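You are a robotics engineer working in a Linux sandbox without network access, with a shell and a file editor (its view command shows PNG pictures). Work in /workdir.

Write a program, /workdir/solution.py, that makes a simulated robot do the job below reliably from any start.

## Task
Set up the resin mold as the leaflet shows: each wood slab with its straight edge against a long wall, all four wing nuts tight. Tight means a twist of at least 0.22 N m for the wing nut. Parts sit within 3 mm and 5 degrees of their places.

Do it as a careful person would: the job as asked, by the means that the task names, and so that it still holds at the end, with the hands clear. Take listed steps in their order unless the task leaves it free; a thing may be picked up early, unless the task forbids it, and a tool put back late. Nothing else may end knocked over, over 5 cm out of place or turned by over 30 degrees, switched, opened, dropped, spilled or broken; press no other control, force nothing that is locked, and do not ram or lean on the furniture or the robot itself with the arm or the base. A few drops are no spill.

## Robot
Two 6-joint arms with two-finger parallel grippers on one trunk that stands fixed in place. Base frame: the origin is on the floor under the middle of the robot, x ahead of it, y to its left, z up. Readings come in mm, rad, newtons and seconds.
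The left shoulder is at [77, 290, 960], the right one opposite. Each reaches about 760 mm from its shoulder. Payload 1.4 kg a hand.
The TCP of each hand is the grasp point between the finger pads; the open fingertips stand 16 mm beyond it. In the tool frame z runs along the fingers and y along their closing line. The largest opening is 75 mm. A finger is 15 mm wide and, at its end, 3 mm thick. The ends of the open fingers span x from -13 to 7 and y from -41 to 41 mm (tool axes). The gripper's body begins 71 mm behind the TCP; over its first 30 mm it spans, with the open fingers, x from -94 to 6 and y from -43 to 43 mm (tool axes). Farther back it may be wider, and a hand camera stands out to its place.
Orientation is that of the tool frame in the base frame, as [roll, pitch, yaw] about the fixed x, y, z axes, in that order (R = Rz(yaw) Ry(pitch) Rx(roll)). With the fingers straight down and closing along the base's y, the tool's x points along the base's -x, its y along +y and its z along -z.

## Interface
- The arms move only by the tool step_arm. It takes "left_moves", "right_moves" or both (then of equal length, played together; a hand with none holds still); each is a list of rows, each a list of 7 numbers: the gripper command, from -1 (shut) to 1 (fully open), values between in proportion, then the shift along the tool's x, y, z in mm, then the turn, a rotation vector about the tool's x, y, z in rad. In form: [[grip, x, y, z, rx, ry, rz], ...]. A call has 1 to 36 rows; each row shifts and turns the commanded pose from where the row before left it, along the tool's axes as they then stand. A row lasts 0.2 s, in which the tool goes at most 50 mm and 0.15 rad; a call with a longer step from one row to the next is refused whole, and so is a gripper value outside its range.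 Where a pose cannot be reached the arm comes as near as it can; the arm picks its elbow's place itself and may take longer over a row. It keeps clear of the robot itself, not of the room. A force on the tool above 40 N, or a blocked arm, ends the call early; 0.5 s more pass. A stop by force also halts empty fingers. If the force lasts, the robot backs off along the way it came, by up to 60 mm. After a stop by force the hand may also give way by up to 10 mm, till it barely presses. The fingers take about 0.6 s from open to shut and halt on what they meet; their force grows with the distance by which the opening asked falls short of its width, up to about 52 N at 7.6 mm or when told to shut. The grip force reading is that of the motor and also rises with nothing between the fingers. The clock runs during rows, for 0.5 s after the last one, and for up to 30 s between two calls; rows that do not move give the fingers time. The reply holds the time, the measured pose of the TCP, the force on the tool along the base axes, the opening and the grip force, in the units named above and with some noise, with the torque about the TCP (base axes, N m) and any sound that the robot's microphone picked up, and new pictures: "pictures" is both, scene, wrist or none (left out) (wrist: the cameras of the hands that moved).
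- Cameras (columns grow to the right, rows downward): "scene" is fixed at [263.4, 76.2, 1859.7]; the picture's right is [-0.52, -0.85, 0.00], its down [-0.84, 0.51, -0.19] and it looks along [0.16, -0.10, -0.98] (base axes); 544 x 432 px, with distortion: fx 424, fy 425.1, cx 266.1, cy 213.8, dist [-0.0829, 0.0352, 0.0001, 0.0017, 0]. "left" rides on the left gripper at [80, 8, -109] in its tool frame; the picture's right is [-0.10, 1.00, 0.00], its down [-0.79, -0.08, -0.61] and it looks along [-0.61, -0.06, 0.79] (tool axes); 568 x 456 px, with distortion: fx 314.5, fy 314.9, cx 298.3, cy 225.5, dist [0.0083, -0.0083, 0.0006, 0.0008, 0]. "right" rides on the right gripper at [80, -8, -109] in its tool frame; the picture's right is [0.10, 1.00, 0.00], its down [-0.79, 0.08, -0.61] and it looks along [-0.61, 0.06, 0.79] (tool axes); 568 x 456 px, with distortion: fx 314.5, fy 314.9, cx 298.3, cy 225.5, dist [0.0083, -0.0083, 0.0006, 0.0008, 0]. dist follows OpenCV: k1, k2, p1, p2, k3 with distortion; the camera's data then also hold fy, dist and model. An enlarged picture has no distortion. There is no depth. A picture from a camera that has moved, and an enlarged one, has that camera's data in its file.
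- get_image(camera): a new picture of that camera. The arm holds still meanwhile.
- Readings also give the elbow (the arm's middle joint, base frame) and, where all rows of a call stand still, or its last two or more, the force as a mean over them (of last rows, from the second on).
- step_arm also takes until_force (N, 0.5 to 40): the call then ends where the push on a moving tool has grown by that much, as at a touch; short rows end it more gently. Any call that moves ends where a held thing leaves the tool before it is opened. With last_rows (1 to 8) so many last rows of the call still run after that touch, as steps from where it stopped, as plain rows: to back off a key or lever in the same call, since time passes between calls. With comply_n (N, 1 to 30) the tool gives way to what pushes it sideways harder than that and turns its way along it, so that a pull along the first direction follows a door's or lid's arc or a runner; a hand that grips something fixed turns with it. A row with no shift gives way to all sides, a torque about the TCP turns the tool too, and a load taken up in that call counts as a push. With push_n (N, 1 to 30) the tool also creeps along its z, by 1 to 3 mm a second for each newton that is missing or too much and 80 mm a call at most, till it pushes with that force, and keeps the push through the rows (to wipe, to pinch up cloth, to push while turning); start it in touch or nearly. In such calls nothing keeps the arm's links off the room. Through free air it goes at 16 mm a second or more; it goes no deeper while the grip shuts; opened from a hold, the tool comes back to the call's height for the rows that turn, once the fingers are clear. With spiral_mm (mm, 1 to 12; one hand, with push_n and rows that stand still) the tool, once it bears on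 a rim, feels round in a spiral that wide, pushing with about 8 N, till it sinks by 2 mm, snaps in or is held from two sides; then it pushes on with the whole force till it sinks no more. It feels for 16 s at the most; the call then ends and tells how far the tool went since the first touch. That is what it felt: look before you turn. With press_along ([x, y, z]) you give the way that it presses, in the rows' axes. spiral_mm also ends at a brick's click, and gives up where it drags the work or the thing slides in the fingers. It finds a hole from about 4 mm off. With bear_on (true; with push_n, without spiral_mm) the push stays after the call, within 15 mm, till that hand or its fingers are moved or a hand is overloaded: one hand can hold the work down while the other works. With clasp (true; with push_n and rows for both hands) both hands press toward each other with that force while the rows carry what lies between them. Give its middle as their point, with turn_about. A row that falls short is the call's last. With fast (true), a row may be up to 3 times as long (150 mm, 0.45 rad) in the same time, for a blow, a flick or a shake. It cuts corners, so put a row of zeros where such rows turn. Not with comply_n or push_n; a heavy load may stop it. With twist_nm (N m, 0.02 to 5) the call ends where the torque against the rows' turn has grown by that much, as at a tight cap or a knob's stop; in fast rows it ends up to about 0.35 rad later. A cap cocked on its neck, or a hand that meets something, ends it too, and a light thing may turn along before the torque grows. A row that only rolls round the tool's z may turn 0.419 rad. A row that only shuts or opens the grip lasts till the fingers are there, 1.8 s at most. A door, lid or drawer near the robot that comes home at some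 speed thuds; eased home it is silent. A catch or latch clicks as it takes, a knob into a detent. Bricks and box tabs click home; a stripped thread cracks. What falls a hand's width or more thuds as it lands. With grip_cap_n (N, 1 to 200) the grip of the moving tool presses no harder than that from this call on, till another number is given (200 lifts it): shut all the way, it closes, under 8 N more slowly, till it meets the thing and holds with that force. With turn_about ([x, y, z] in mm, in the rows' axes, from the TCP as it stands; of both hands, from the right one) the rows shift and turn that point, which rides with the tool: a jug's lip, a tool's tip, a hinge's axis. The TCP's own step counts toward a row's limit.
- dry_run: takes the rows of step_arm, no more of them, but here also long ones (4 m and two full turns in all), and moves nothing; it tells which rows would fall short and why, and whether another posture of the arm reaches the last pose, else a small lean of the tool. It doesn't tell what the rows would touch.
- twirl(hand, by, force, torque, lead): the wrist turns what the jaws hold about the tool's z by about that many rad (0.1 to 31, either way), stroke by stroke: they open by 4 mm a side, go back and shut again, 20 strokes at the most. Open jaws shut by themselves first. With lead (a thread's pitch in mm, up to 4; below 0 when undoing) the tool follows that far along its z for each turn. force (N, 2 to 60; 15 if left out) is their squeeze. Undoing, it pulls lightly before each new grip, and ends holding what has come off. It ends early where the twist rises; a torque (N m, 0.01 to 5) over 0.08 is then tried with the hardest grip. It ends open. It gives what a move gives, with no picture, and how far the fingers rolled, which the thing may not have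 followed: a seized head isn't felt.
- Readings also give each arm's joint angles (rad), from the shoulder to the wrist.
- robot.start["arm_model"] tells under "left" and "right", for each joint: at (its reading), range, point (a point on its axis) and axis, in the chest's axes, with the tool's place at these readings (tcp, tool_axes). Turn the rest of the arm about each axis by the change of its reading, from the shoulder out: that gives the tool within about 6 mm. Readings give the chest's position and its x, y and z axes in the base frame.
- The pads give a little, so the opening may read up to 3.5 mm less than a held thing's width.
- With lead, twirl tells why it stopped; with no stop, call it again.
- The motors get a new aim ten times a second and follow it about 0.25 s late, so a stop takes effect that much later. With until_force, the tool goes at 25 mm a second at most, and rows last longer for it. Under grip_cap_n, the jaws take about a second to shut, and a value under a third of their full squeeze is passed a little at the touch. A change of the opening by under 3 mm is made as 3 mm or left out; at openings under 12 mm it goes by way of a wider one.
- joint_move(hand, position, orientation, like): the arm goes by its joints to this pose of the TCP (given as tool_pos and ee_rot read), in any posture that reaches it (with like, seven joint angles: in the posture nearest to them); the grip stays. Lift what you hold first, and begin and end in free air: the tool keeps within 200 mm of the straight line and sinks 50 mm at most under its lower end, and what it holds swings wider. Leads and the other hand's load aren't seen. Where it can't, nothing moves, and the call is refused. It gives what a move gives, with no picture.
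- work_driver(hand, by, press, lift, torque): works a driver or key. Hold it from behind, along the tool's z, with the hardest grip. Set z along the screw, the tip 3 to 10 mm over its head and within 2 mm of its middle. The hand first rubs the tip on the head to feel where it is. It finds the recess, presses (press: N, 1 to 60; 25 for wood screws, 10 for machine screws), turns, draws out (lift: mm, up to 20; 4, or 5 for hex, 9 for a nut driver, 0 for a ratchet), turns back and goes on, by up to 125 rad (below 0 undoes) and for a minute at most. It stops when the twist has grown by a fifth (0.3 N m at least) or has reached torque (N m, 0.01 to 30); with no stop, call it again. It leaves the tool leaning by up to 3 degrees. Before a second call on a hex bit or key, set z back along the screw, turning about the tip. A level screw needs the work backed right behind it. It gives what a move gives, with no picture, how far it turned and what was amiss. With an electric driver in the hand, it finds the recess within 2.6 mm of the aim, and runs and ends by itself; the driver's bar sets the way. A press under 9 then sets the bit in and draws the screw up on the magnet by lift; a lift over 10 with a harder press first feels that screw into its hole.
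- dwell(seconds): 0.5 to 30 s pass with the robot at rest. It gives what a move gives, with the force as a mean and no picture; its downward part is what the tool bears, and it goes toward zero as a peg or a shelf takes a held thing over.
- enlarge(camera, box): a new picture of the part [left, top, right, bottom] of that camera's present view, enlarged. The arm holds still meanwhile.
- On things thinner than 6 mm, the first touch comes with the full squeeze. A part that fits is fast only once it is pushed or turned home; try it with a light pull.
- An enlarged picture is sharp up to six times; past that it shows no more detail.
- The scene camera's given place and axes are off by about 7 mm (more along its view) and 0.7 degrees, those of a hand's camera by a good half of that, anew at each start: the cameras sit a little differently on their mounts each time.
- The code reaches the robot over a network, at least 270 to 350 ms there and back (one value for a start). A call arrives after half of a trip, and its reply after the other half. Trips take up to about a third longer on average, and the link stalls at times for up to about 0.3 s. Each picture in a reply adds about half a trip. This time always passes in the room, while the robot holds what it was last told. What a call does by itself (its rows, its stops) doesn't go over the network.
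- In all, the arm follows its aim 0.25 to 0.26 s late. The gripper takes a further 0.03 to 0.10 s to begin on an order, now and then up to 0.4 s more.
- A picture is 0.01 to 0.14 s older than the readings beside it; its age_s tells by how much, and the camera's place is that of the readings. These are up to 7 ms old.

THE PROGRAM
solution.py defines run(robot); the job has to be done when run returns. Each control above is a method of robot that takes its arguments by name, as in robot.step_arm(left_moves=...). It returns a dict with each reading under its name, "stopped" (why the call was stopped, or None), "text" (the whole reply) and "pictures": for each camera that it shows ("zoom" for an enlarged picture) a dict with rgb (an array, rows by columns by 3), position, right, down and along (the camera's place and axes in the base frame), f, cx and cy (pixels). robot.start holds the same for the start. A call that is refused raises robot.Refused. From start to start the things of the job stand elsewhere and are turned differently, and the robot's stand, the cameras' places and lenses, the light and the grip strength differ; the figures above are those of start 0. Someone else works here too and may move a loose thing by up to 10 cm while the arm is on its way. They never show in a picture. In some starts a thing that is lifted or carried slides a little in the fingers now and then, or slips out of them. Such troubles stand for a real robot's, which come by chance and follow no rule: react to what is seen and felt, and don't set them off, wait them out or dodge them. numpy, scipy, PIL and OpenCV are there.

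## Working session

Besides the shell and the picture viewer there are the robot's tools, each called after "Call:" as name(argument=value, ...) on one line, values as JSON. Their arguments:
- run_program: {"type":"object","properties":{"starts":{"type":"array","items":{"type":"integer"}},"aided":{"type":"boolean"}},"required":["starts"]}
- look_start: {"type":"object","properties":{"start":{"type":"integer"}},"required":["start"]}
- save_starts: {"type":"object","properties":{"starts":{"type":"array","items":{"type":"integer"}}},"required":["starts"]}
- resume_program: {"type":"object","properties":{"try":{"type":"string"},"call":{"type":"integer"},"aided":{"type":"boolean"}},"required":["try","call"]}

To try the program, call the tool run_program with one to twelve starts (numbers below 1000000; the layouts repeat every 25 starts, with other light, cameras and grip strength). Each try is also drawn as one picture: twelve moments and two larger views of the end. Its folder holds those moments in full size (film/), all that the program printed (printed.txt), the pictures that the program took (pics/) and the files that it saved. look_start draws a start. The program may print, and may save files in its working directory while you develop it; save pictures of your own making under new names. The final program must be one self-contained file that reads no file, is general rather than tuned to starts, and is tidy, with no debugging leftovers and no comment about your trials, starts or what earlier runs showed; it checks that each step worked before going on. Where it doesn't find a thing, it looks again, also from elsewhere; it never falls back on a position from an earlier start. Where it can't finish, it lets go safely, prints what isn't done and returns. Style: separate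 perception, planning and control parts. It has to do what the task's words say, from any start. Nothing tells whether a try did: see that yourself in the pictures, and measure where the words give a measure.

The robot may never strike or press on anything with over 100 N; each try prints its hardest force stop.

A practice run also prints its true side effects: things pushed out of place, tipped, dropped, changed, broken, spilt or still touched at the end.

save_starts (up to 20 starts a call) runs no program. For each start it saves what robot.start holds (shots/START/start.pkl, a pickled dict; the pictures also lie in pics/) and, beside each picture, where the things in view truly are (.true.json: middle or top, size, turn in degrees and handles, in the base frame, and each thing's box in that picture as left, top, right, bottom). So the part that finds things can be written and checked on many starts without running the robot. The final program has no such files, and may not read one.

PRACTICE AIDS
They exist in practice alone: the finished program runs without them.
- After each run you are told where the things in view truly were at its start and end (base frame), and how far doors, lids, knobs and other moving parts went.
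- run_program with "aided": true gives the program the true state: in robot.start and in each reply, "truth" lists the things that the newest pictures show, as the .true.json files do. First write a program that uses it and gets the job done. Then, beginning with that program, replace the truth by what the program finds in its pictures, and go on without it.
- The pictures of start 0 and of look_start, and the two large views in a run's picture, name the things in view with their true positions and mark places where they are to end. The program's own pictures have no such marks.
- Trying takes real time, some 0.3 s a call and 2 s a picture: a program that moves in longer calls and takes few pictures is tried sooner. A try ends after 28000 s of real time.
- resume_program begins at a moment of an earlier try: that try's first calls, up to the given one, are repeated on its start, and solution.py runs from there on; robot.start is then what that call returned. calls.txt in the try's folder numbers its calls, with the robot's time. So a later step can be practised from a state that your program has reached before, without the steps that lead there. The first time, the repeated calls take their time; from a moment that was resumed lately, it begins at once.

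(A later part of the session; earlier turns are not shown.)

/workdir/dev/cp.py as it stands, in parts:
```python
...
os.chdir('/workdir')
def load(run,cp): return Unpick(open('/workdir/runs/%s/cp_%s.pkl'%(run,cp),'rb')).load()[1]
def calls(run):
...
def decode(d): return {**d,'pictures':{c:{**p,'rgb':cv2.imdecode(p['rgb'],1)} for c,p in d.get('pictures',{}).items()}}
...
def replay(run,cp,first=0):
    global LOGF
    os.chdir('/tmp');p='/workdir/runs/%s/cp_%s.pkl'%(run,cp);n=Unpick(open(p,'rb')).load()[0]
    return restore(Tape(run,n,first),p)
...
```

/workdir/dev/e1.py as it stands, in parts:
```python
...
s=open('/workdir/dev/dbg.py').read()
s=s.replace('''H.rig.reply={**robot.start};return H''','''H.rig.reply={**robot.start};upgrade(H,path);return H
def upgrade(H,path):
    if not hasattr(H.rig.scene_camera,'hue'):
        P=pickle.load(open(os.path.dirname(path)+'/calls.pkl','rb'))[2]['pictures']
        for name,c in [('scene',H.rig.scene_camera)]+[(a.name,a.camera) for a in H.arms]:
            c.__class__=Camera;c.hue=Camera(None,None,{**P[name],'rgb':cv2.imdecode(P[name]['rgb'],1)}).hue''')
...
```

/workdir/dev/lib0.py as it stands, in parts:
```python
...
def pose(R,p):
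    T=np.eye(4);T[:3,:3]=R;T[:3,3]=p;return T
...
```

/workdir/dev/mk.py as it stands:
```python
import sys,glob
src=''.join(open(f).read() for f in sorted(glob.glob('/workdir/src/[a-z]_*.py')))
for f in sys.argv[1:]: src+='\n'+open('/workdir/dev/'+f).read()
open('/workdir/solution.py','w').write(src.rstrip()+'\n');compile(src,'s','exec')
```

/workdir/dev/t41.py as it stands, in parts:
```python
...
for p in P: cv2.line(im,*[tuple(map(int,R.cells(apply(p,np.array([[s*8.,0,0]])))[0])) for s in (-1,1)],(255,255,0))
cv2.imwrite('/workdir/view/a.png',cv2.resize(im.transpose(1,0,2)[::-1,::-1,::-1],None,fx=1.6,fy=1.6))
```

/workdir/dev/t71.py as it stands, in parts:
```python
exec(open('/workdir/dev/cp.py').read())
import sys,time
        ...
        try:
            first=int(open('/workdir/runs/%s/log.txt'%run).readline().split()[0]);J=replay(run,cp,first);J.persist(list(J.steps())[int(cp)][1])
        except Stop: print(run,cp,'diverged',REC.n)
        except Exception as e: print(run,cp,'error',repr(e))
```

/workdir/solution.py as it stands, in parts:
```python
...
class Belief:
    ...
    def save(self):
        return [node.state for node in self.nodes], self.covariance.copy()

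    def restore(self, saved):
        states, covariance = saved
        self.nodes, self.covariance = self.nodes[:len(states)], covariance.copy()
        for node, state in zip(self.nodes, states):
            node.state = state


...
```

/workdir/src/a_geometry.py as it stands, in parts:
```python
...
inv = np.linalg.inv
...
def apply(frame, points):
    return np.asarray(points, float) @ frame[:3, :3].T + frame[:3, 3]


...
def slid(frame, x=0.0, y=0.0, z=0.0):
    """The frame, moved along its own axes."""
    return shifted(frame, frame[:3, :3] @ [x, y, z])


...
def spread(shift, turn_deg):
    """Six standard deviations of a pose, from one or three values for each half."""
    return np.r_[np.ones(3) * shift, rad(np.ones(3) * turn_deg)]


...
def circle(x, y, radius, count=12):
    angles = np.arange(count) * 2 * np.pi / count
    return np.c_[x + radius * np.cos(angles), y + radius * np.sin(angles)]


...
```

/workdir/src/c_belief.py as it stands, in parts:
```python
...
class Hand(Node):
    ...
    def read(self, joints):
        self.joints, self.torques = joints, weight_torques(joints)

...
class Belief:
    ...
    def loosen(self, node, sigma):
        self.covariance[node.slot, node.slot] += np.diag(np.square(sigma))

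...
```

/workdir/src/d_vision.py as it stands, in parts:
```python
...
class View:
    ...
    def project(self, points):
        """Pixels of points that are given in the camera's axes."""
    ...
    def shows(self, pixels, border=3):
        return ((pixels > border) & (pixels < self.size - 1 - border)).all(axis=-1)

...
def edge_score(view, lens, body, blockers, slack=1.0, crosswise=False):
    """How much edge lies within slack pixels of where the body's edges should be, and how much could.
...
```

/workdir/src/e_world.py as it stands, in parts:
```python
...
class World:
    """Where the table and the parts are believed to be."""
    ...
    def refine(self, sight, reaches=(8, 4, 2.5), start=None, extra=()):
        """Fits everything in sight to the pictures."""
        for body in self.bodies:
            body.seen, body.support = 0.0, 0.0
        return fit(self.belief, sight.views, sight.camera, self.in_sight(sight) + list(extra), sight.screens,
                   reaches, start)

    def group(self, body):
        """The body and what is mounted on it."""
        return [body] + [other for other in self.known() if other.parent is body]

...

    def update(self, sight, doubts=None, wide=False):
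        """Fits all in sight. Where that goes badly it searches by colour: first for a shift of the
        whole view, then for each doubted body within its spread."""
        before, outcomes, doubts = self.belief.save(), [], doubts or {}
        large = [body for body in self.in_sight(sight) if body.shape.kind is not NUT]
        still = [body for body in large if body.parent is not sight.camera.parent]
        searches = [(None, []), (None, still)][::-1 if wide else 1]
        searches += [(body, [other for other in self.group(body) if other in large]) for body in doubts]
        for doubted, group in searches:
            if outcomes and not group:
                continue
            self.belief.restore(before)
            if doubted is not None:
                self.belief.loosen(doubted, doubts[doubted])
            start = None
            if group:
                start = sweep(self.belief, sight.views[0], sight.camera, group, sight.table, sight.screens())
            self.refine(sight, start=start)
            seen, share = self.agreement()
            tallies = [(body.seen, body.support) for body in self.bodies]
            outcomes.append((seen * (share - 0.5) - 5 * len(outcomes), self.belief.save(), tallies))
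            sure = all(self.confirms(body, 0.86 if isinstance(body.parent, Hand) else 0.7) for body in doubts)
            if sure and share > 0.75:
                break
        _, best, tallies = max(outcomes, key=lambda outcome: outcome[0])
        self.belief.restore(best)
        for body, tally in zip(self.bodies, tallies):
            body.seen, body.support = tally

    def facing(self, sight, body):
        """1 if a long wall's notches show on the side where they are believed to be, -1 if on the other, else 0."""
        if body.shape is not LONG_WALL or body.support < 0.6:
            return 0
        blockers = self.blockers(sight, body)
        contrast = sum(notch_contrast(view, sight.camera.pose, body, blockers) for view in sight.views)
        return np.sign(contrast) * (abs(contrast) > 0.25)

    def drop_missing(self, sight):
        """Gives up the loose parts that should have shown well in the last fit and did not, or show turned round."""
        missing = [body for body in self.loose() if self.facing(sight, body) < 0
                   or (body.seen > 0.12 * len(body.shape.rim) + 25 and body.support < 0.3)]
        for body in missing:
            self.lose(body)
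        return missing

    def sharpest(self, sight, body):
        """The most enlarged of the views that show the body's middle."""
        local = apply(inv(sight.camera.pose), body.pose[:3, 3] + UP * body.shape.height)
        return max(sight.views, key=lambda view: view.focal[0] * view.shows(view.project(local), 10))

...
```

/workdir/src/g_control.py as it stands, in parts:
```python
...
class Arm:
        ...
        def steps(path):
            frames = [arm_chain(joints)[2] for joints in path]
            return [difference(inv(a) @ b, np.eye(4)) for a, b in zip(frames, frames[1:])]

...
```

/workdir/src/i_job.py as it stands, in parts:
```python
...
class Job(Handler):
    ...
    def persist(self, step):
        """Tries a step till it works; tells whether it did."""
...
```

```bash
cd /workdir && cut -c1-100 /tmp/o2.txt | head -20; python3 - <<'E'
p='src/e_world.py';s=open(p).read()
old='''        for body, tally in zip(self.bodies, tallies):
            body.seen, body.support = tally

'''
new='''        for body, tally in zip(self.bodies, tallies):
            body.seen, body.support = tally
        for body in large:
            if body not in self.group(self.base) and 0.4 < body.support < 0.92:
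                self.align_ends(sight, body)

    def align_ends(self, sight, body):
        """Slides a long part along itself if its ends and holes clearly show elsewhere; its sides fit anywhere."""
        lens, blockers, view = sight.camera.pose, self.blockers(sight, body), self.sharpest(sight, body)
        local, scores = body.state, {}
        for shift in range(-70, 71, 2):
            body.state = slid(local, shift)
            scores[shift] = edge_score(view, lens, body, blockers, 1.5, crosswise=True) @ [1, -0.1]
        body.state, shift = local, max(scores, key=lambda shift: scores[shift] + 7 * (abs(shift) < 4))
        log('   ends', body.shape.name, body.seen, '%.2f' % body.support, shift, max(v for k, v in scores.items() if abs(k) >= 4) - max(scores[k] for k in (-2, 0, 2)))
        if abs(shift) >= 4:
            body.state = slid(local, shift)
            self.belief.loosen(body, spread(3 * np.abs(local[:3, 0]), 0))
            self.refine(sight, (4, 2.5))
            log('   ALERT slid along', body.shape.name, shift, body.seen, '%.2f' % body.support)

'''
assert old in s
open(p,'w').write(s.replace(old,new))
E
grep -n -A4 "^def spread" src/*.py
cat > dev/t72.py <<'E'
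exec(open('/workdir/dev/cp.py').read())
import sys,time
class Stop(BaseException): pass
def log_look(*a): pass
def log(*a):
    if 'ends' in str(a[0]) or 'ALERT' in str(a[0]): print(run,REC.n,*['%.1f'%x if isinstance(x,float) else x for x in a],flush=True)
class T2(Tape):
    def __getattr__(s,name):
        def f(**k):
            s.i+=1
            if s.i>=len(s.c) or s.c[s.i][0]!=name or set(s.c[s.i][1])!=set(k) or s.c[s.i][1].get('pictures')!=k.get('pictures'): raise Stop()
            return decode(s.c[s.i][2])
        return f
Tape=T2
for run in sys.argv[2:]:
    for cp in sys.argv[1].split(','):
        if not os.path.exists('/workdir/runs/%s/cp_%s.pkl'%(run,cp)): continue
        try:
            first=int(open('/workdir/runs/%s/log.txt'%run).readline().split()[0]);J=replay(run,cp,first);n0=REC.n;J.persist(list(J.steps())[int(cp)][1]);print(run,cp,'done',n0,REC.n,flush=True)
        except Stop: print(run,cp,'diverged',n0,REC.n,flush=True)
        except Exception as e: print(run,cp,'error',repr(e))
E
export OMP_NUM_THREADS=1 OPENBLAS_NUM_THREADS=1
(timeout 200 python dev/t72.py 00,09,01,02,03,04,05,07 078_start297 064_start128 064_start134 > /tmp/o1.txt 2>&1 &  timeout 200 python dev/t72.py 00,09,10,01,02,03,04 070_start273 066_start190 064_start179 064_start117 062_start141 062_start145 061_start143 061_start138 061_start136 060_start174 057_start168 057_start163 057_start159 055_start163 041_start135 > /tmp/o2.txt 2>&1; wait); cat /tmp/o1.txt /tmp/o2.txt | cut -c1-130
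```

```text
066_start190 107 short U loose seen 152 0.76 all 0.93 sc   5 now  4.7/ 5.9 far -44  0.6/ 6.9 gain  -
066_start190 111 short U loose seen 175 0.89 all 0.96 sc   5 now  5.2/12.8 far -44  0.4/ 5.8 gain  -
066_start190 115 short U held  seen 119 1.00 all 1.00 sc   5 now  5.3/20.2 far -22  0.3/ 3.7 gain  -
066_start190 116 short U held  seen 119 1.00 all 0.98 sc   9 now  8.8/20.1 far -20  0.3/ 3.7 gain  -
066_start190 117 short U held  seen 119 1.00 all 0.96 sc  11 now 10.8/20.1 far -18  0.3/ 3.7 gain  -
066_start190 124 short U loose seen 182 0.85 all 0.94 sc   5 now  6.5/13.2 far  -6  0.0/ 5.4 gain  -
066_start190 128 short U held  seen 113 0.99 all 1.00 sc   2 now  2.2/10.1 far -22  0.1/ 3.8 gain  -
066_start190 129 short U held  seen 113 0.99 all 0.99 sc   8 now  7.9/10.1 far -20  0.0/ 3.8 gain  -
066_start190 130 short U held  seen 114 0.96 all 0.97 sc   2 now  1.9/10.1 far -22  0.1/ 3.8 gain  -
066_start190 131 short U held  seen 115 1.00 all 0.98 sc   3 now  3.4/10.1 far -20  0.1/ 3.8 gain  -
066_start190 132 short U held  seen 113 0.99 all 0.98 sc   5 now  5.5/10.1 far -20  0.1/ 3.8 gain  -
064_start179 104 short U loose seen 171 0.93 all 0.97 sc   5 now  4.7/ 5.1 far  20  0.2/ 5.4 gain  -
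064_start179 108 short U held  seen 127 1.00 all 0.99 sc   2 now  6.6/ 9.6 far  20  0.1/ 0.9 gain  -
064_start179 109 short U held  seen 127 1.00 all 0.94 sc   4 now  3.6/ 9.7 far  20  0.2/ 0.9 gain  -
064_start179 110 short U held  seen 127 1.00 all 0.96 sc   7 now  6.6/ 9.7 far   6  0.0/ 0.0 gain  -
064_start179 118 short U loose seen 178 0.77 all 0.89 sc   5 now  4.8/ 5.4 far   6  0.4/ 5.3 gain  -
064_start179 04 diverged 120
064_start117 102 short U loose seen 177 0.99 all 0.98 sc   5 now  5.3/ 5.4 far  22  0.1/ 5.7 gain  -
064_start117 108 short U held  seen 121 1.00 all 0.98 sc   1 now  1.0/ 1.8 far   8  0.1/ 1.9 gain  -
064_start117 109 short U held  seen 122 1.00 all 0.98 sc   1 now  0.9/ 1.8 far   8  0.1/ 1.9 gain  -
src/a_geometry.py:111:def spread(shift, turn_deg):
src/a_geometry.py-112-    """Six standard deviations of a pose, from one or three values for each half."""
src/a_geometry.py-113-    return np.r_[np.ones(3) * shift, rad(np.ones(3) * turn_deg)]
src/a_geometry.py-114-
src/a_geometry.py-115-
078_start297 9    ends short wall 104.6 0.76 0 -4.9
078_start297 13    ends clamp bar 29.7 0.65 2 2.1
078_start297 13    ends clamp bar 30.6 0.91 0 -0.5
078_start297 14    ends long wall 22.9 0.88 -2 -1.0
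078_start297 14    ends short wall 105.9 0.83 0 -4.0
078_start297 15    ends short wall 122.2 0.92 0 -4.5
078_start297 16    ends short wall 113.1 0.89 0 -5.2
078_start297 16    ends walnut slab 121.0 0.66 0 -5.0
078_start297 17    ends short wall 82.2 0.73 2 -3.9
078_start297 00 done 0 18
078_start297 183    ends clamp bar 241.9 0.80 22 18.1
078_start297 183    ALERT slid along clamp bar 22 208.1 1.00
078_start297 09 diverged 181 184
078_start297 24    ends long wall 208.0 0.88 0 -3.2
078_start297 24    ends short wall 132.8 0.80 -2 -5.3
078_start297 25    ends short wall 127.6 0.78 -2 -4.2
078_start297 26    ends short wall 129.0 0.79 -2 -4.5
078_start297 27    ends short wall 128.4 0.79 -2 -4.3
078_start297 27    ends maple slab 6.1 0.83 -2 0.0
078_start297 33    ends short wall 120.5 0.75 -2 -4.2
078_start297 37    ends clamp bar 100.7 0.75 -2 3.8
078_start297 01 done 18 37
078_start297 55    ends short wall 129.4 0.92 0 -3.6
078_start297 60    ends short wall 188.4 0.90 0 -6.1
078_start297 61    ends long wall 80.4 0.92 0 -3.6
078_start297 61    ends clamp bar 20.0 0.83 0 -0.5
078_start297 78    ends short wall 90.7 0.83 0 -9.4
078_start297 84    ends long wall 246.4 0.89 0 -36.5
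078_start297 85    ends clamp bar 42.3 0.64 -2 1.6
078_start297 103    ends clamp bar 103.7 0.74 2 3.6
078_start297 02 done 37 103
078_start297 03 done 103 116
078_start297 133    ends walnut slab 127.9 0.91 0 -12.8
078_start297 04 done 116 133
078_start297 05 done 133 157
078_start297 07 done 163 175
064_start128 9    ends walnut slab 36.8 0.76 0 -4.9
064_start128 13    ends short wall 20.6 0.78 -2 0.0
064_start128 13    ends walnut slab 126.9 0.91 0 -5.5
064_start128 16    ends long wall 37.9 0.89 0 -0.4
064_start128 16    ends short wall 46.2 0.81 0 -3.0
064_start128 18    ends walnut slab 122.4 0.62 0 -12.0
064_start128 00 done 0 20
064_start128 27   ALERT dropped long wall [491.7  95.6 822.2]
064_start128 36    ends walnut slab 206.0 0.91 0 -1.6
064_start128 41    ends walnut slab 205.7 0.87 0 -2.0
064_start128 42    ends walnut slab 100.2 0.83 0 -7.7
064_start128 65    ends short wall 154.0 0.88 0 -2.8
064_start128 66    ends short wall 157.1 0.89 -2 -2.2
064_start128 67    ends short wall 160.1 0.89 -2 -2.2
064_start128 74    ends short wall 162.9 0.84 0 -1.0
064_start128 75    ends short wall 162.7 0.88 0 -1.5
064_start128 85    ends short wall 193.6 0.81 0 -4.7
064_start128 90    ends short wall 168.4 0.84 0 -5.4
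064_start128 96    ends walnut slab 203.5 0.90 -2 -0.8
064_start128 97    ends short wall 199.9 0.88 0 -4.9
064_start128 103    ends short wall 186.3 0.90 0 -5.0
064_start128 104    ends short wall 89.1 0.83 0 -4.0
064_start128 109    ends short wall 73.2 0.82 0 -4.4
064_start128 116    ends short wall 166.1 0.82 0 -1.3
064_start128 117    ends short wall 156.6 0.91 0 -0.9
064_start128 122    ends short wall 152.6 0.86 0 -2.2
064_start128 01 done 20 122
064_start128 128    ends short wall 119.4 0.86 0 -0.3
064_start128 136    ends short wall 51.1 0.65 -2 0.0
064_start128 140    ends short wall 40.4 0.66 -2 0.0
064_start128 146    ends short wall 183.4 0.77 0 -4.7
064_start128 02 done 122 169
066_start190 15    ends clamp bar 19.2 0.90 0 -1.1
066_start190 16    ends long wall 33.5 0.92 0 0.0
066_start190 18    ends walnut slab 114.0 0.88 2 -6.3
066_start190 00 done 0 20
066_start190 27    ends short wall 46.6 0.53 2 6.4
066_start190 27    ends maple slab 8.4 0.91 0 -0.9
066_start190 28    ends short wall 109.9 0.86 -2 -2.6
066_start190 29    ends short wall 107.6 0.82 -2 -2.4
066_start190 29    ends maple slab 8.5 0.91 0 -0.7
066_start190 34    ends short wall 102.6 0.68 -2 -2.6
066_start190 40    ends short wall 99.5 0.56 2 1.6
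066_start190 40    ends walnut slab 329.9 0.86 0 -10.1
066_start190 01 done 20 40
066_start190 54    ends short wall 183.4 0.79 -2 2.1
066_start190 58    ends short wall 130.4 0.87 -2 2.2
066_start190 59    ends short wall 130.8 0.90 -2 2.2
066_start190 64    ends short wall 192.1 0.63 0 5.4
066_start190 65    ends walnut slab 56.5 0.91 0 -4.2
066_start190 82    ends short wall 242.0 0.82 -2 5.3
066_start190 82    ends clamp bar 58.0 0.92 2 0.0
066_start190 87    ends short wall 216.9 0.87 -2 4.6
066_start190 106    ends short wall 138.4 0.74 0 5.5
066_start190 106    ends walnut slab 330.3 0.84 0 -10.7
066_start190 02 done 40 106
066_start190 107    ends short wall 152.3 0.76 0 -4.2
066_start190 111    ends short wall 175.1 0.89 0 -3.7
066_start190 03 done 106 122
066_start190 124    ends short wall 181.7 0.85 2 -5.1
066_start190 04 done 122 137
064_start179 13    ends short wall 79.1 0.90 0 0.1
064_start179 16    ends long wall 4.4 0.79 0 0.4
064_start179 17    ends short wall 164.7 0.79 0 -3.6
064_start179 18    ends short wall 135.7 0.90 0 -4.0
064_start179 18    ends walnut slab 125.1 0.67 0 -8.7
064_start179 00 done 0 20
064_start179 26    ends walnut slab 55.2 0.89 0 -3.1
064_start179 27    ends short wall 76.2 0.92 0 -3.4
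064_start179 27    ends walnut slab 55.7 0.91 0 -2.9
064_start179 32    ends short wall 60.2 0.88 0 -3.4
064_start179 32    ends short wall 177.6 0.86 0 -5.0
064_start179 01 done 20 38
064_start179 39    ends short wall 16.1 0.80 0 -0.8
064_start179 02 diverged 38 41
064_start179 109    ends walnut slab 38.5 0.77 0 -5.4
064_start179 03 done 103 116
064_start179 118    ends short wall 178.4 0.77 0 -4.3
064_start179 04 diverged 116 120
064_start117 17    ends short wall 148.4 0.91 0 -4.7
064_start117 17    ends short wall 57.0 0.88 0 -1.0
064_start117 00 done 0 20
064_start117 27    ends short wall 119.3 0.92 0 -4.5
064_start117 32    ends short wall 104.8 0.82 0 -4.3
064_start117 32    ends short wall 241.2 0.91 0 -4.4
064_start117 32    ends maple slab 36.7 0.88 -2 0.3
064_start117 38    ends walnut slab 200.3 0.89 0 -0.9
064_start117 01 done 20 38
064_start117 02 diverged 38 41
064_start117 03 done 101 115
064_start117 04 diverged 115 120
062_start141 13    ends short wall 185.5 0.92 0 -11.2
062_start141 15    ends clamp bar 31.0 0.91 0 -1.5
062_start141 18    ends walnut slab 113.7 0.68 0 -6.5
062_start141 00 done 0 20
062_start141 27    ends maple slab 5.2 0.55 -2 0.0
062_start141 28    ends maple slab 6.3 0.57 -2 0.0
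062_start141 33    ends short wall 52.8 0.79 0 -3.7
062_start141 39    ends short wall 199.7 0.89 0 -3.0
062_start141 01 done 20 39
062_start141 50    ends walnut slab 43.7 0.83 0 -1.9
062_start141 52    ends short wall 182.5 0.85 0 -4.0
062_start141 52    ends walnut slab 77.5 0.89 0 -3.6
062_start141 02 diverged 39 54
062_start141 03 diverged 141 146
062_start141 159    ends short wall 186.1 0.84 0 -4.8
062_start141 04 diverged 157 165
062_start145 14    ends walnut slab 141.2 0.76 0 -5.9
062_start145 16    ends clamp bar 18.9 0.85 -2 -0.1
062_start145 00 done 0 21
062_start145 29    ends short wall 156.2 0.82 0 -5.3
062_start145 29    ends walnut slab 16.2 0.89 0 -3.7
062_start145 30    ends short wall 166.9 0.89 0 -5.4
062_start145 35    ends short wall 102.9 0.83 0 -3.2
062_start145 35    ends short wall 185.9 0.82 0 -5.9
062_start145 01 done 21 35
062_start145 36    ends long wall 9.0 0.54 -2 -0.7
062_start145 42    ends long wall 13.4 0.68 -2 -0.4
062_start145 48    ends short wall 185.2 0.82 0 -5.1
062_start145 02 diverged 35 52
062_start145 140    ends short wall 181.6 0.89 0 -5.0
062_start145 03 diverged 139 143
062_start145 04 diverged 155 160
061_start143 10    ends short wall 34.5 0.77 0 -5.7
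061_start143 12    ends short wall 161.2 0.90 0 -4.4
```

```bash
cd /workdir && cat > dev/t73.py <<'E'
exec(open('/workdir/dev/t72.py').read().split("for run in sys.argv")[0])
ae=World.align_ends;ims=[]
def spy(self,sight,b):
    lens,bl,v=sight.camera.pose,self.blockers(sight,b),self.sharpest(sight,b);local=b.state;sc={}
    for s in range(-70,71,2):
        b.state=slid(local,s);sc[s]=edge_score(v,lens,b,bl,1.5,True)@[1,-.1]
    b.state=local;far=max((k for k in sc if abs(k)>=4),key=sc.get);g=sc[far]-max(sc[k] for k in (-2,0,2))
    if g>1.2:
        print(run,REC.n,b.shape.name,far,'%.1f'%g,b.pose[:2,3])
        im=cv2.resize(v.rgb.astype(np.uint8),None,fx=2,fy=2,interpolation=cv2.INTER_CUBIC)
        for s,c in ((0,(255,0,0)),(far,(0,255,0))):
            P=v.project(apply(inv(lens)@slid(b.pose,s),b.shape.rim))
            for p in P[::2]: cv2.circle(im,(int(p[0]*2+1),int(p[1]*2+1)),1,c,-1)
        c=np.clip((2*np.median(P[v.shows(P)] if v.shows(P).any() else P,0)).astype(int)-[280,200],0,np.array(im.shape[1::-1])-[560,400]);im=im[c[1]:c[1]+400,c[0]:c[0]+560].copy()
        cv2.putText(im,'%s %d %d %.1f'%(run,REC.n,far,g),(5,20),0,.6,(255,255,0),2);ims.append(im)
World.align_ends=spy
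for run,cp in (('066_start190','01'),('066_start190','02'),('078_start297','00'),('078_start297','01')):
    try: J=replay(run,cp);J.persist(list(J.steps())[int(cp)][1])
    except Stop: pass
ims=ims[:12]+[np.zeros_like(ims[0])]*(12-len(ims))
cv2.imwrite('/workdir/view/a.png',np.vstack([np.hstack(ims[i:i+3]) for i in range(0,12,3)])[:,:,::-1])
E
timeout 250 python dev/t73.py; grep -h "short" runs/066_start190/log.txt | head -12 | cut -c1-150
```

```text
066_start190 27 short wall -38 6.4 [400.1 163.7]
066_start190 40 short wall -36 1.6 [400.5 163.3]
066_start190 54 short wall -36 2.1 [402.7 162.5]
066_start190 58 short wall -14 2.2 [399.3 163.5]
066_start190 59 short wall -34 2.2 [432.2 283.3]
066_start190 64 short wall -36 5.4 [431.3 284.8]
066_start190 82 short wall -36 5.3 [431.3 285. ]
066_start190 87 short wall -36 4.6 [431.1 285.3]
066_start190 106 short wall -36 5.5 [431.2 285.2]
078_start297 13 clamp bar 28 2.1 [477.  430.8]
078_start297 37 clamp bar 24 3.8 [476.4 432. ]
  8       try short wall True [374. -82.   0.   0.   0. 105.] [373.6 -83.4  -0.   -0.   -0.  106.4] 136 1.00 1.00
  8       try short wall True [382. 134.   0.   0.   0.  60.] [381.8 134.3  -0.   -0.   -0.   61.4] 30 1.00 1.00
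  8       try short wall True [ 402. -192.    0.    0.    0.  102.] [ 404.7 -190.7   -0.    -0.    -0.   101.7] 178 0.28 1.00
  8       try short wall True [ 412. -174.    0.    0.    0.  117.] [ 411.5 -173.6   -0.     0.     0.   115.1] 178 0.31 1.00
  8    found short wall True 1.00 [373.6 -83.4  -0.   -0.   -0.  106.4] False
  8 survey lost ['short wall', 'walnut slab']
 10       try short wall True [404. 164.   0.   0.   0.  60.] [403.5 163.8  -0.    0.    0.   61.3] 197 0.73 1.00
 10       try short wall True [422. 220.   0.   0.   0.  72.] [421.9 221.9  -0.   -0.    0.   72.4] 179 0.34 1.00
 10       try short wall True [450. 218.   0.   0.   0.  48.] [450.8 215.7   0.   -0.    0.   53.6] 148 0.28 1.00
 10    found short wall True 0.73 [403.5 163.8  -0.    0.    0.   61.3] False
 40 plan short wall right False 2.5 [376.1 -87.8] [ 408. -190.]
 52 plan short wall left False 2.5 [400.2 163.8] [430. 285.]
```

View /workdir/view/a.png

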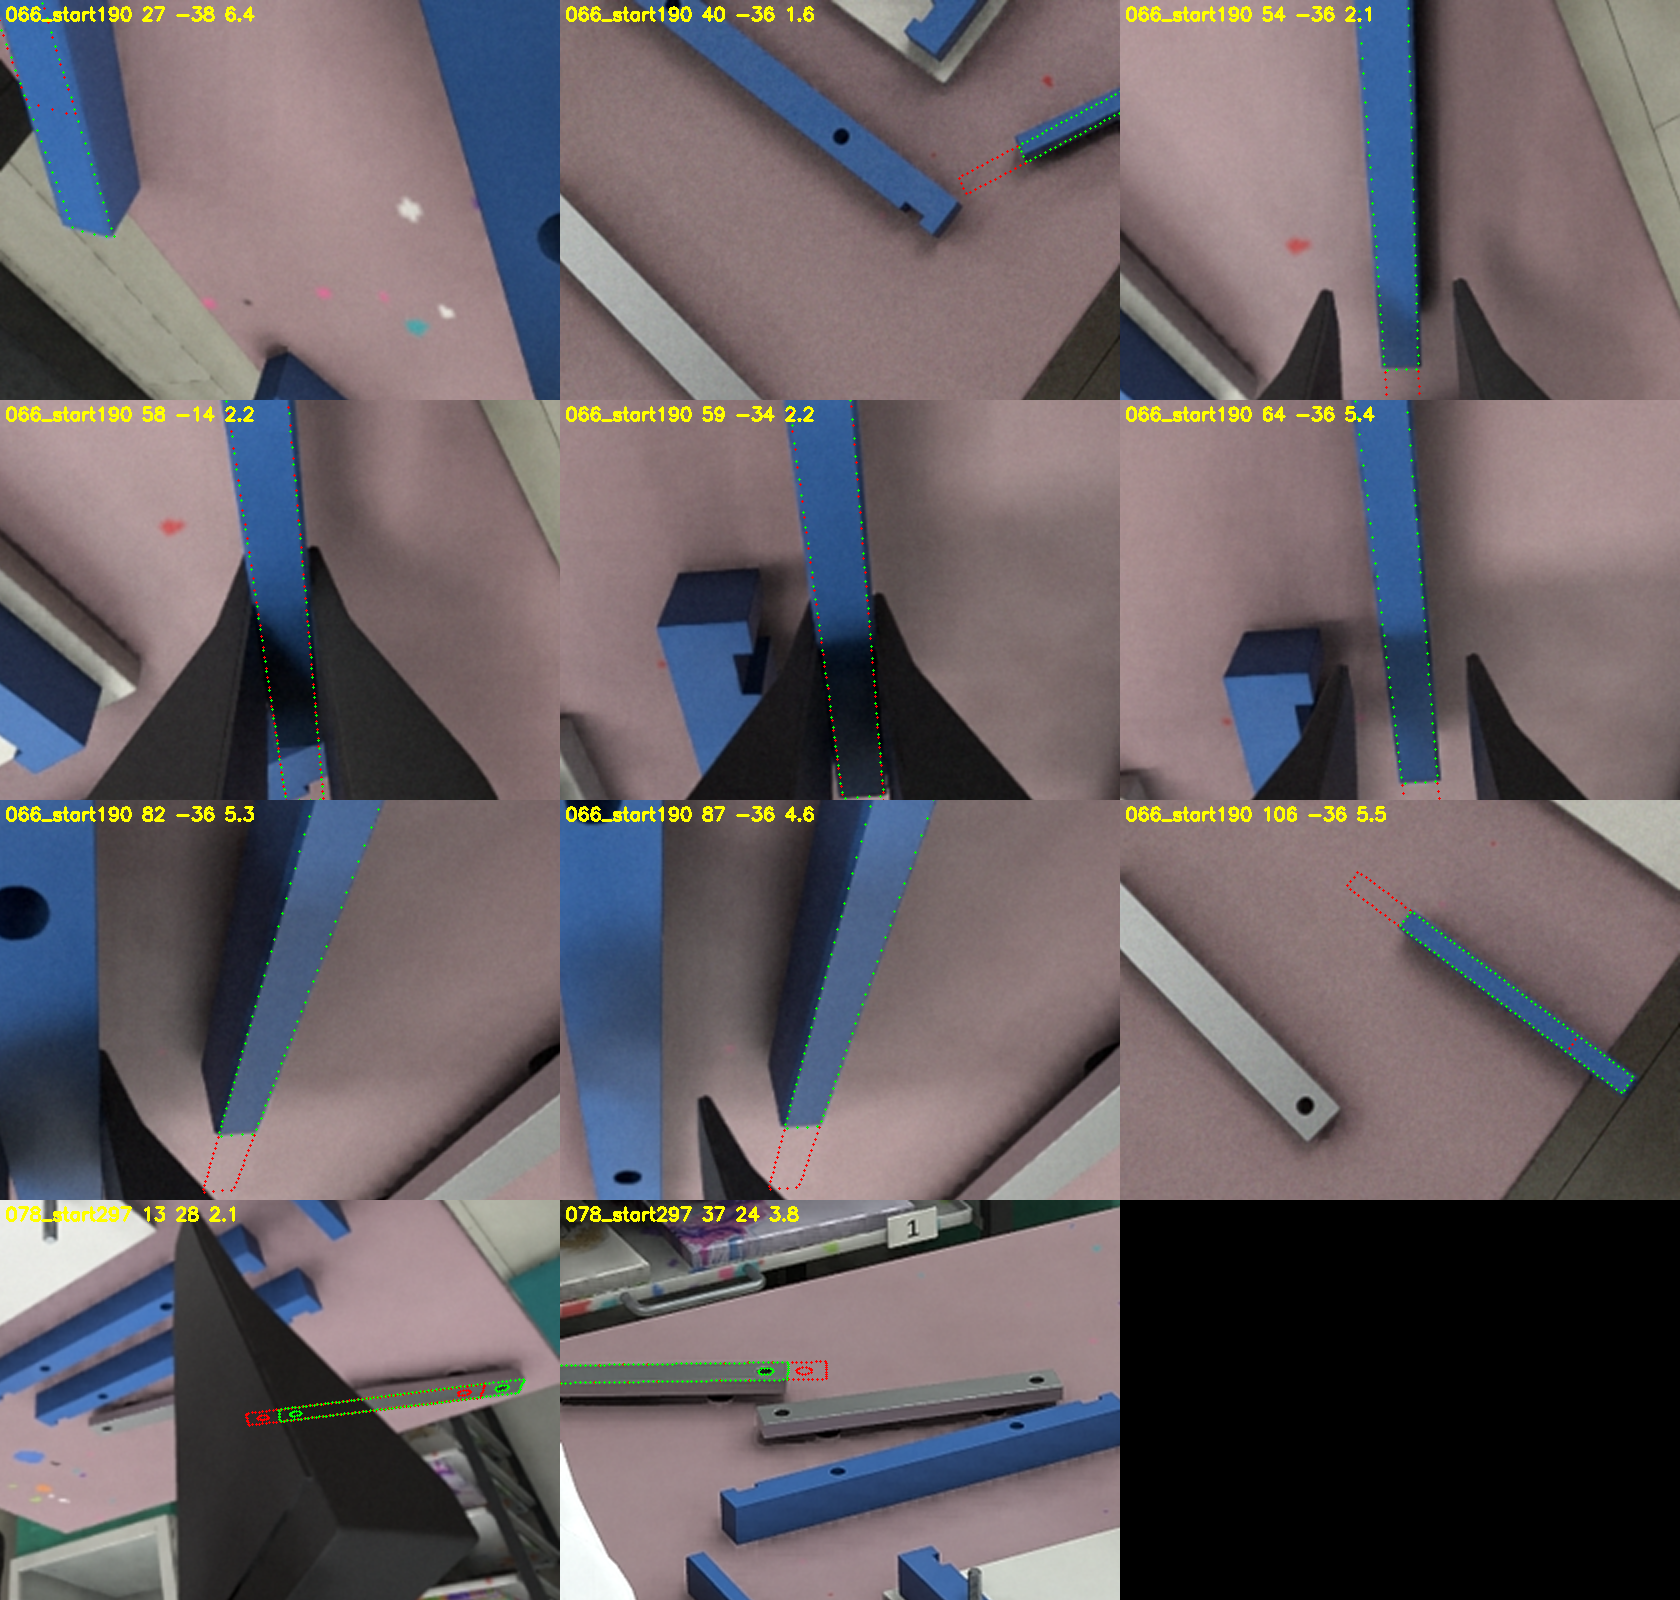

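```bash
cd /workdir && md5sum solution.py dev/final_071.py && python3 - <<'E'
p='src/e_world.py';s=open(p).read()
a=s.index('    def align_ends(');b=s.index('    def facing(')
new='''    def align_ends(self, sight, body):
        """Slides a long part along itself if its ends and holes clearly show elsewhere; its sides fit anywhere."""
        lens, blockers, view = sight.camera.pose, self.blockers(sight, body), self.sharpest(sight, body)
        before, local, support, scores = self.belief.save(), body.state, body.support, {}
        for shift in range(-70, 71, 2):
            body.state = slid(local, shift)
            scores[shift] = edge_score(view, lens, body, blockers, 1.5, crosswise=True) @ [1, -0.1]
        body.state, shift = local, max(scores, key=lambda shift: scores[shift] + 3 * (abs(shift) < 4))
        if abs(shift) >= 4:
            tallies, body.state = self.tallies(), slid(local, shift)
            self.belief.loosen(body, spread(3 * np.abs(local[:3, 0]), 0))
            self.refine(sight, (4, 2.5))
            log('   ALERT slid along', body.shape.name, shift, body.seen, '%.2f -> %.2f' % (support, body.support), scores[shift] - max(scores[k] for k in (-2, 0, 2)))
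            if body.support < support + 0.04:
                self.go_back(before, tallies)

'''
s=s[:a]+new+s[b:]
old='''            tallies = [(body.seen, body.support) for body in self.bodies]
            outcomes.append((seen * (share - 0.5) - 5 * len(outcomes), self.belief.save(), tallies))
'''
assert old in s
s=s.replace(old,'''            outcomes.append((seen * (share - 0.5) - 5 * len(outcomes), self.belief.save(), self.tallies()))
''')
old='''        _, best, tallies = max(outcomes, key=lambda outcome: outcome[0])
        self.belief.restore(best)
        for body, tally in zip(self.bodies, tallies):
            body.seen, body.support = tally
'''
assert old in s
s=s.replace(old,'''        self.go_back(*max(outcomes, key=lambda outcome: outcome[0])[1:])
''')
old='''    def update(self, sight, doubts=None, wide=False):'''
s=s.replace(old,'''    def tallies(self):
        return [(body.seen, body.support) for body in self.bodies]

    def go_back(self, saved, tallies):
        """Returns to what an earlier fit gave."""
        self.belief.restore(saved)
        for body, tally in zip(self.bodies, tallies):
            body.seen, body.support = tally

'''+old)
open(p,'w').write(s)
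E
diff src_071/e_world.py src/e_world.py; diff src_071/d_vision.py src/d_vision.py
export OMP_NUM_THREADS=1 OPENBLAS_NUM_THREADS=1
(timeout 200 python dev/t72.py 00,01,09 078_start297 066_start190 064_start128 064_start134 > /tmp/o1.txt 2>&1 &  timeout 200 python dev/t72.py 00,01,03 061_start143 061_start138 061_start136 060_start174 064_start179 064_start117 062_start141 062_start145 > /tmp/o2.txt 2>&1; wait); cat /tmp/o1.txt /tmp/o2.txt | cut -c1-130
```

```text
5a2214eabe0dd98ee7e6797dca321104  solution.py
5a2214eabe0dd98ee7e6797dca321104  dev/final_071.py
139a140,148
>     def tallies(self):
>         return [(body.seen, body.support) for body in self.bodies]
> 
>     def go_back(self, saved, tallies):
>         """Returns to what an earlier fit gave."""
>         self.belief.restore(saved)
>         for body, tally in zip(self.bodies, tallies):
>             body.seen, body.support = tally
> 
159,160c168
<             tallies = [(body.seen, body.support) for body in self.bodies]
<             outcomes.append((seen * (share - 0.5) - 5 * len(outcomes), self.belief.save(), tallies))
---
>             outcomes.append((seen * (share - 0.5) - 5 * len(outcomes), self.belief.save(), self.tallies()))
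164,167c172,191
<         _, best, tallies = max(outcomes, key=lambda outcome: outcome[0])
<         self.belief.restore(best)
<         for body, tally in zip(self.bodies, tallies):
<             body.seen, body.support = tally
---
>         self.go_back(*max(outcomes, key=lambda outcome: outcome[0])[1:])
>         for body in large:
>             if body not in self.group(self.base) and 0.4 < body.support < 0.92:
>                 self.align_ends(sight, body)
> 
>     def align_ends(self, sight, body):
>         """Slides a long part along itself if its ends and holes clearly show elsewhere; its sides fit anywhere."""
>         lens, blockers, view = sight.camera.pose, self.blockers(sight, body), self.sharpest(sight, body)
>         before, local, support, scores = self.belief.save(), body.state, body.support, {}
>         for shift in range(-70, 71, 2):
>             body.state = slid(local, shift)
>             scores[shift] = edge_score(view, lens, body, blockers, 1.5, crosswise=True) @ [1, -0.1]
>         body.state, shift = local, max(scores, key=lambda shift: scores[shift] + 3 * (abs(shift) < 4))
>         if abs(shift) >= 4:
>             tallies, body.state = self.tallies(), slid(local, shift)
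>             self.belief.loosen(body, spread(3 * np.abs(local[:3, 0]), 0))
>             self.refine(sight, (4, 2.5))
>             log('   ALERT slid along', body.shape.name, shift, body.seen, '%.2f -> %.2f' % (support, body.support), scores[shift] - max(scores[k] for k in (-2, 0, 2)))
>             if body.support < support + 0.04:
>                 self.go_back(before, tallies)
399,400c399,403
< def edge_score(view, lens, body, blockers, slack=1.0):
<     """How much edge lies within slack pixels of where the body's edges should be, and how much could."""
---
> def edge_score(view, lens, body, blockers, slack=1.0, crosswise=False):
>     """How much edge lies within slack pixels of where the body's edges should be, and how much could.
> 
>     With crosswise, only those count that run across the body's length.
>     """
405c408,411
<     errors = (view.project(apply(inv(lens) @ body.pose, points)) * across).sum(axis=1, keepdims=True) - found
---
>     pixels, ahead = view.project(apply(inv(lens) @ body.pose, np.array([points, points + [1, 0, 0]])))
>     if crosswise:
>         weight = weight * (np.abs(((ahead - pixels) * across).sum(axis=1)) > 0.5 * norm(ahead - pixels, axis=1))
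>     errors = (pixels * across).sum(axis=1, keepdims=True) - found
407d412
< 
078_start297 00 done 0 18
078_start297 37    ALERT slid along clamp bar 24 87.7 0.75 -> 0.96 3.8
078_start297 01 done 18 37
078_start297 183    ALERT slid along clamp bar 22 208.1 0.80 -> 1.00 18.1
078_start297 09 diverged 181 184
066_start190 00 done 0 20
066_start190 27    ALERT slid along short wall -38 108.0 0.53 -> 0.62 6.4
066_start190 01 done 20 40
064_start128 00 done 0 20
064_start128 27   ALERT dropped long wall [491.7  95.6 822.2]
061_start143 00 done 0 19
061_start143 01 diverged 19 22
061_start143 03 done 141 154
061_start138 00 done 0 20
061_start138 01 done 20 34
061_start138 03 done 115 130
061_start136 00 done 0 18
061_start136 01 diverged 18 21
061_start136 03 diverged 110 118
060_start174 00 done 0 20
060_start174 01 diverged 20 37
060_start174 03 done 102 115
064_start179 00 done 0 20
064_start179 01 done 20 38
064_start179 03 done 103 116
064_start117 00 done 0 20
064_start117 01 done 20 38
064_start117 03 done 101 115
```

```bash
cd /workdir && rm -rf src_079 && cp -r src src_079 && python dev/final.py /workdir/dev/final_079.py && python dev/mk.py dbg.py full.py && tail -4 solution.py
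```

```text
unused local swell _eye
unused local edges _eye
unused local swell _eye
unused top set()
undefined set()
2845 lines

def run(robot):
    try: Job(Recorder(robot)).work()
    except SystemExit: pass
```

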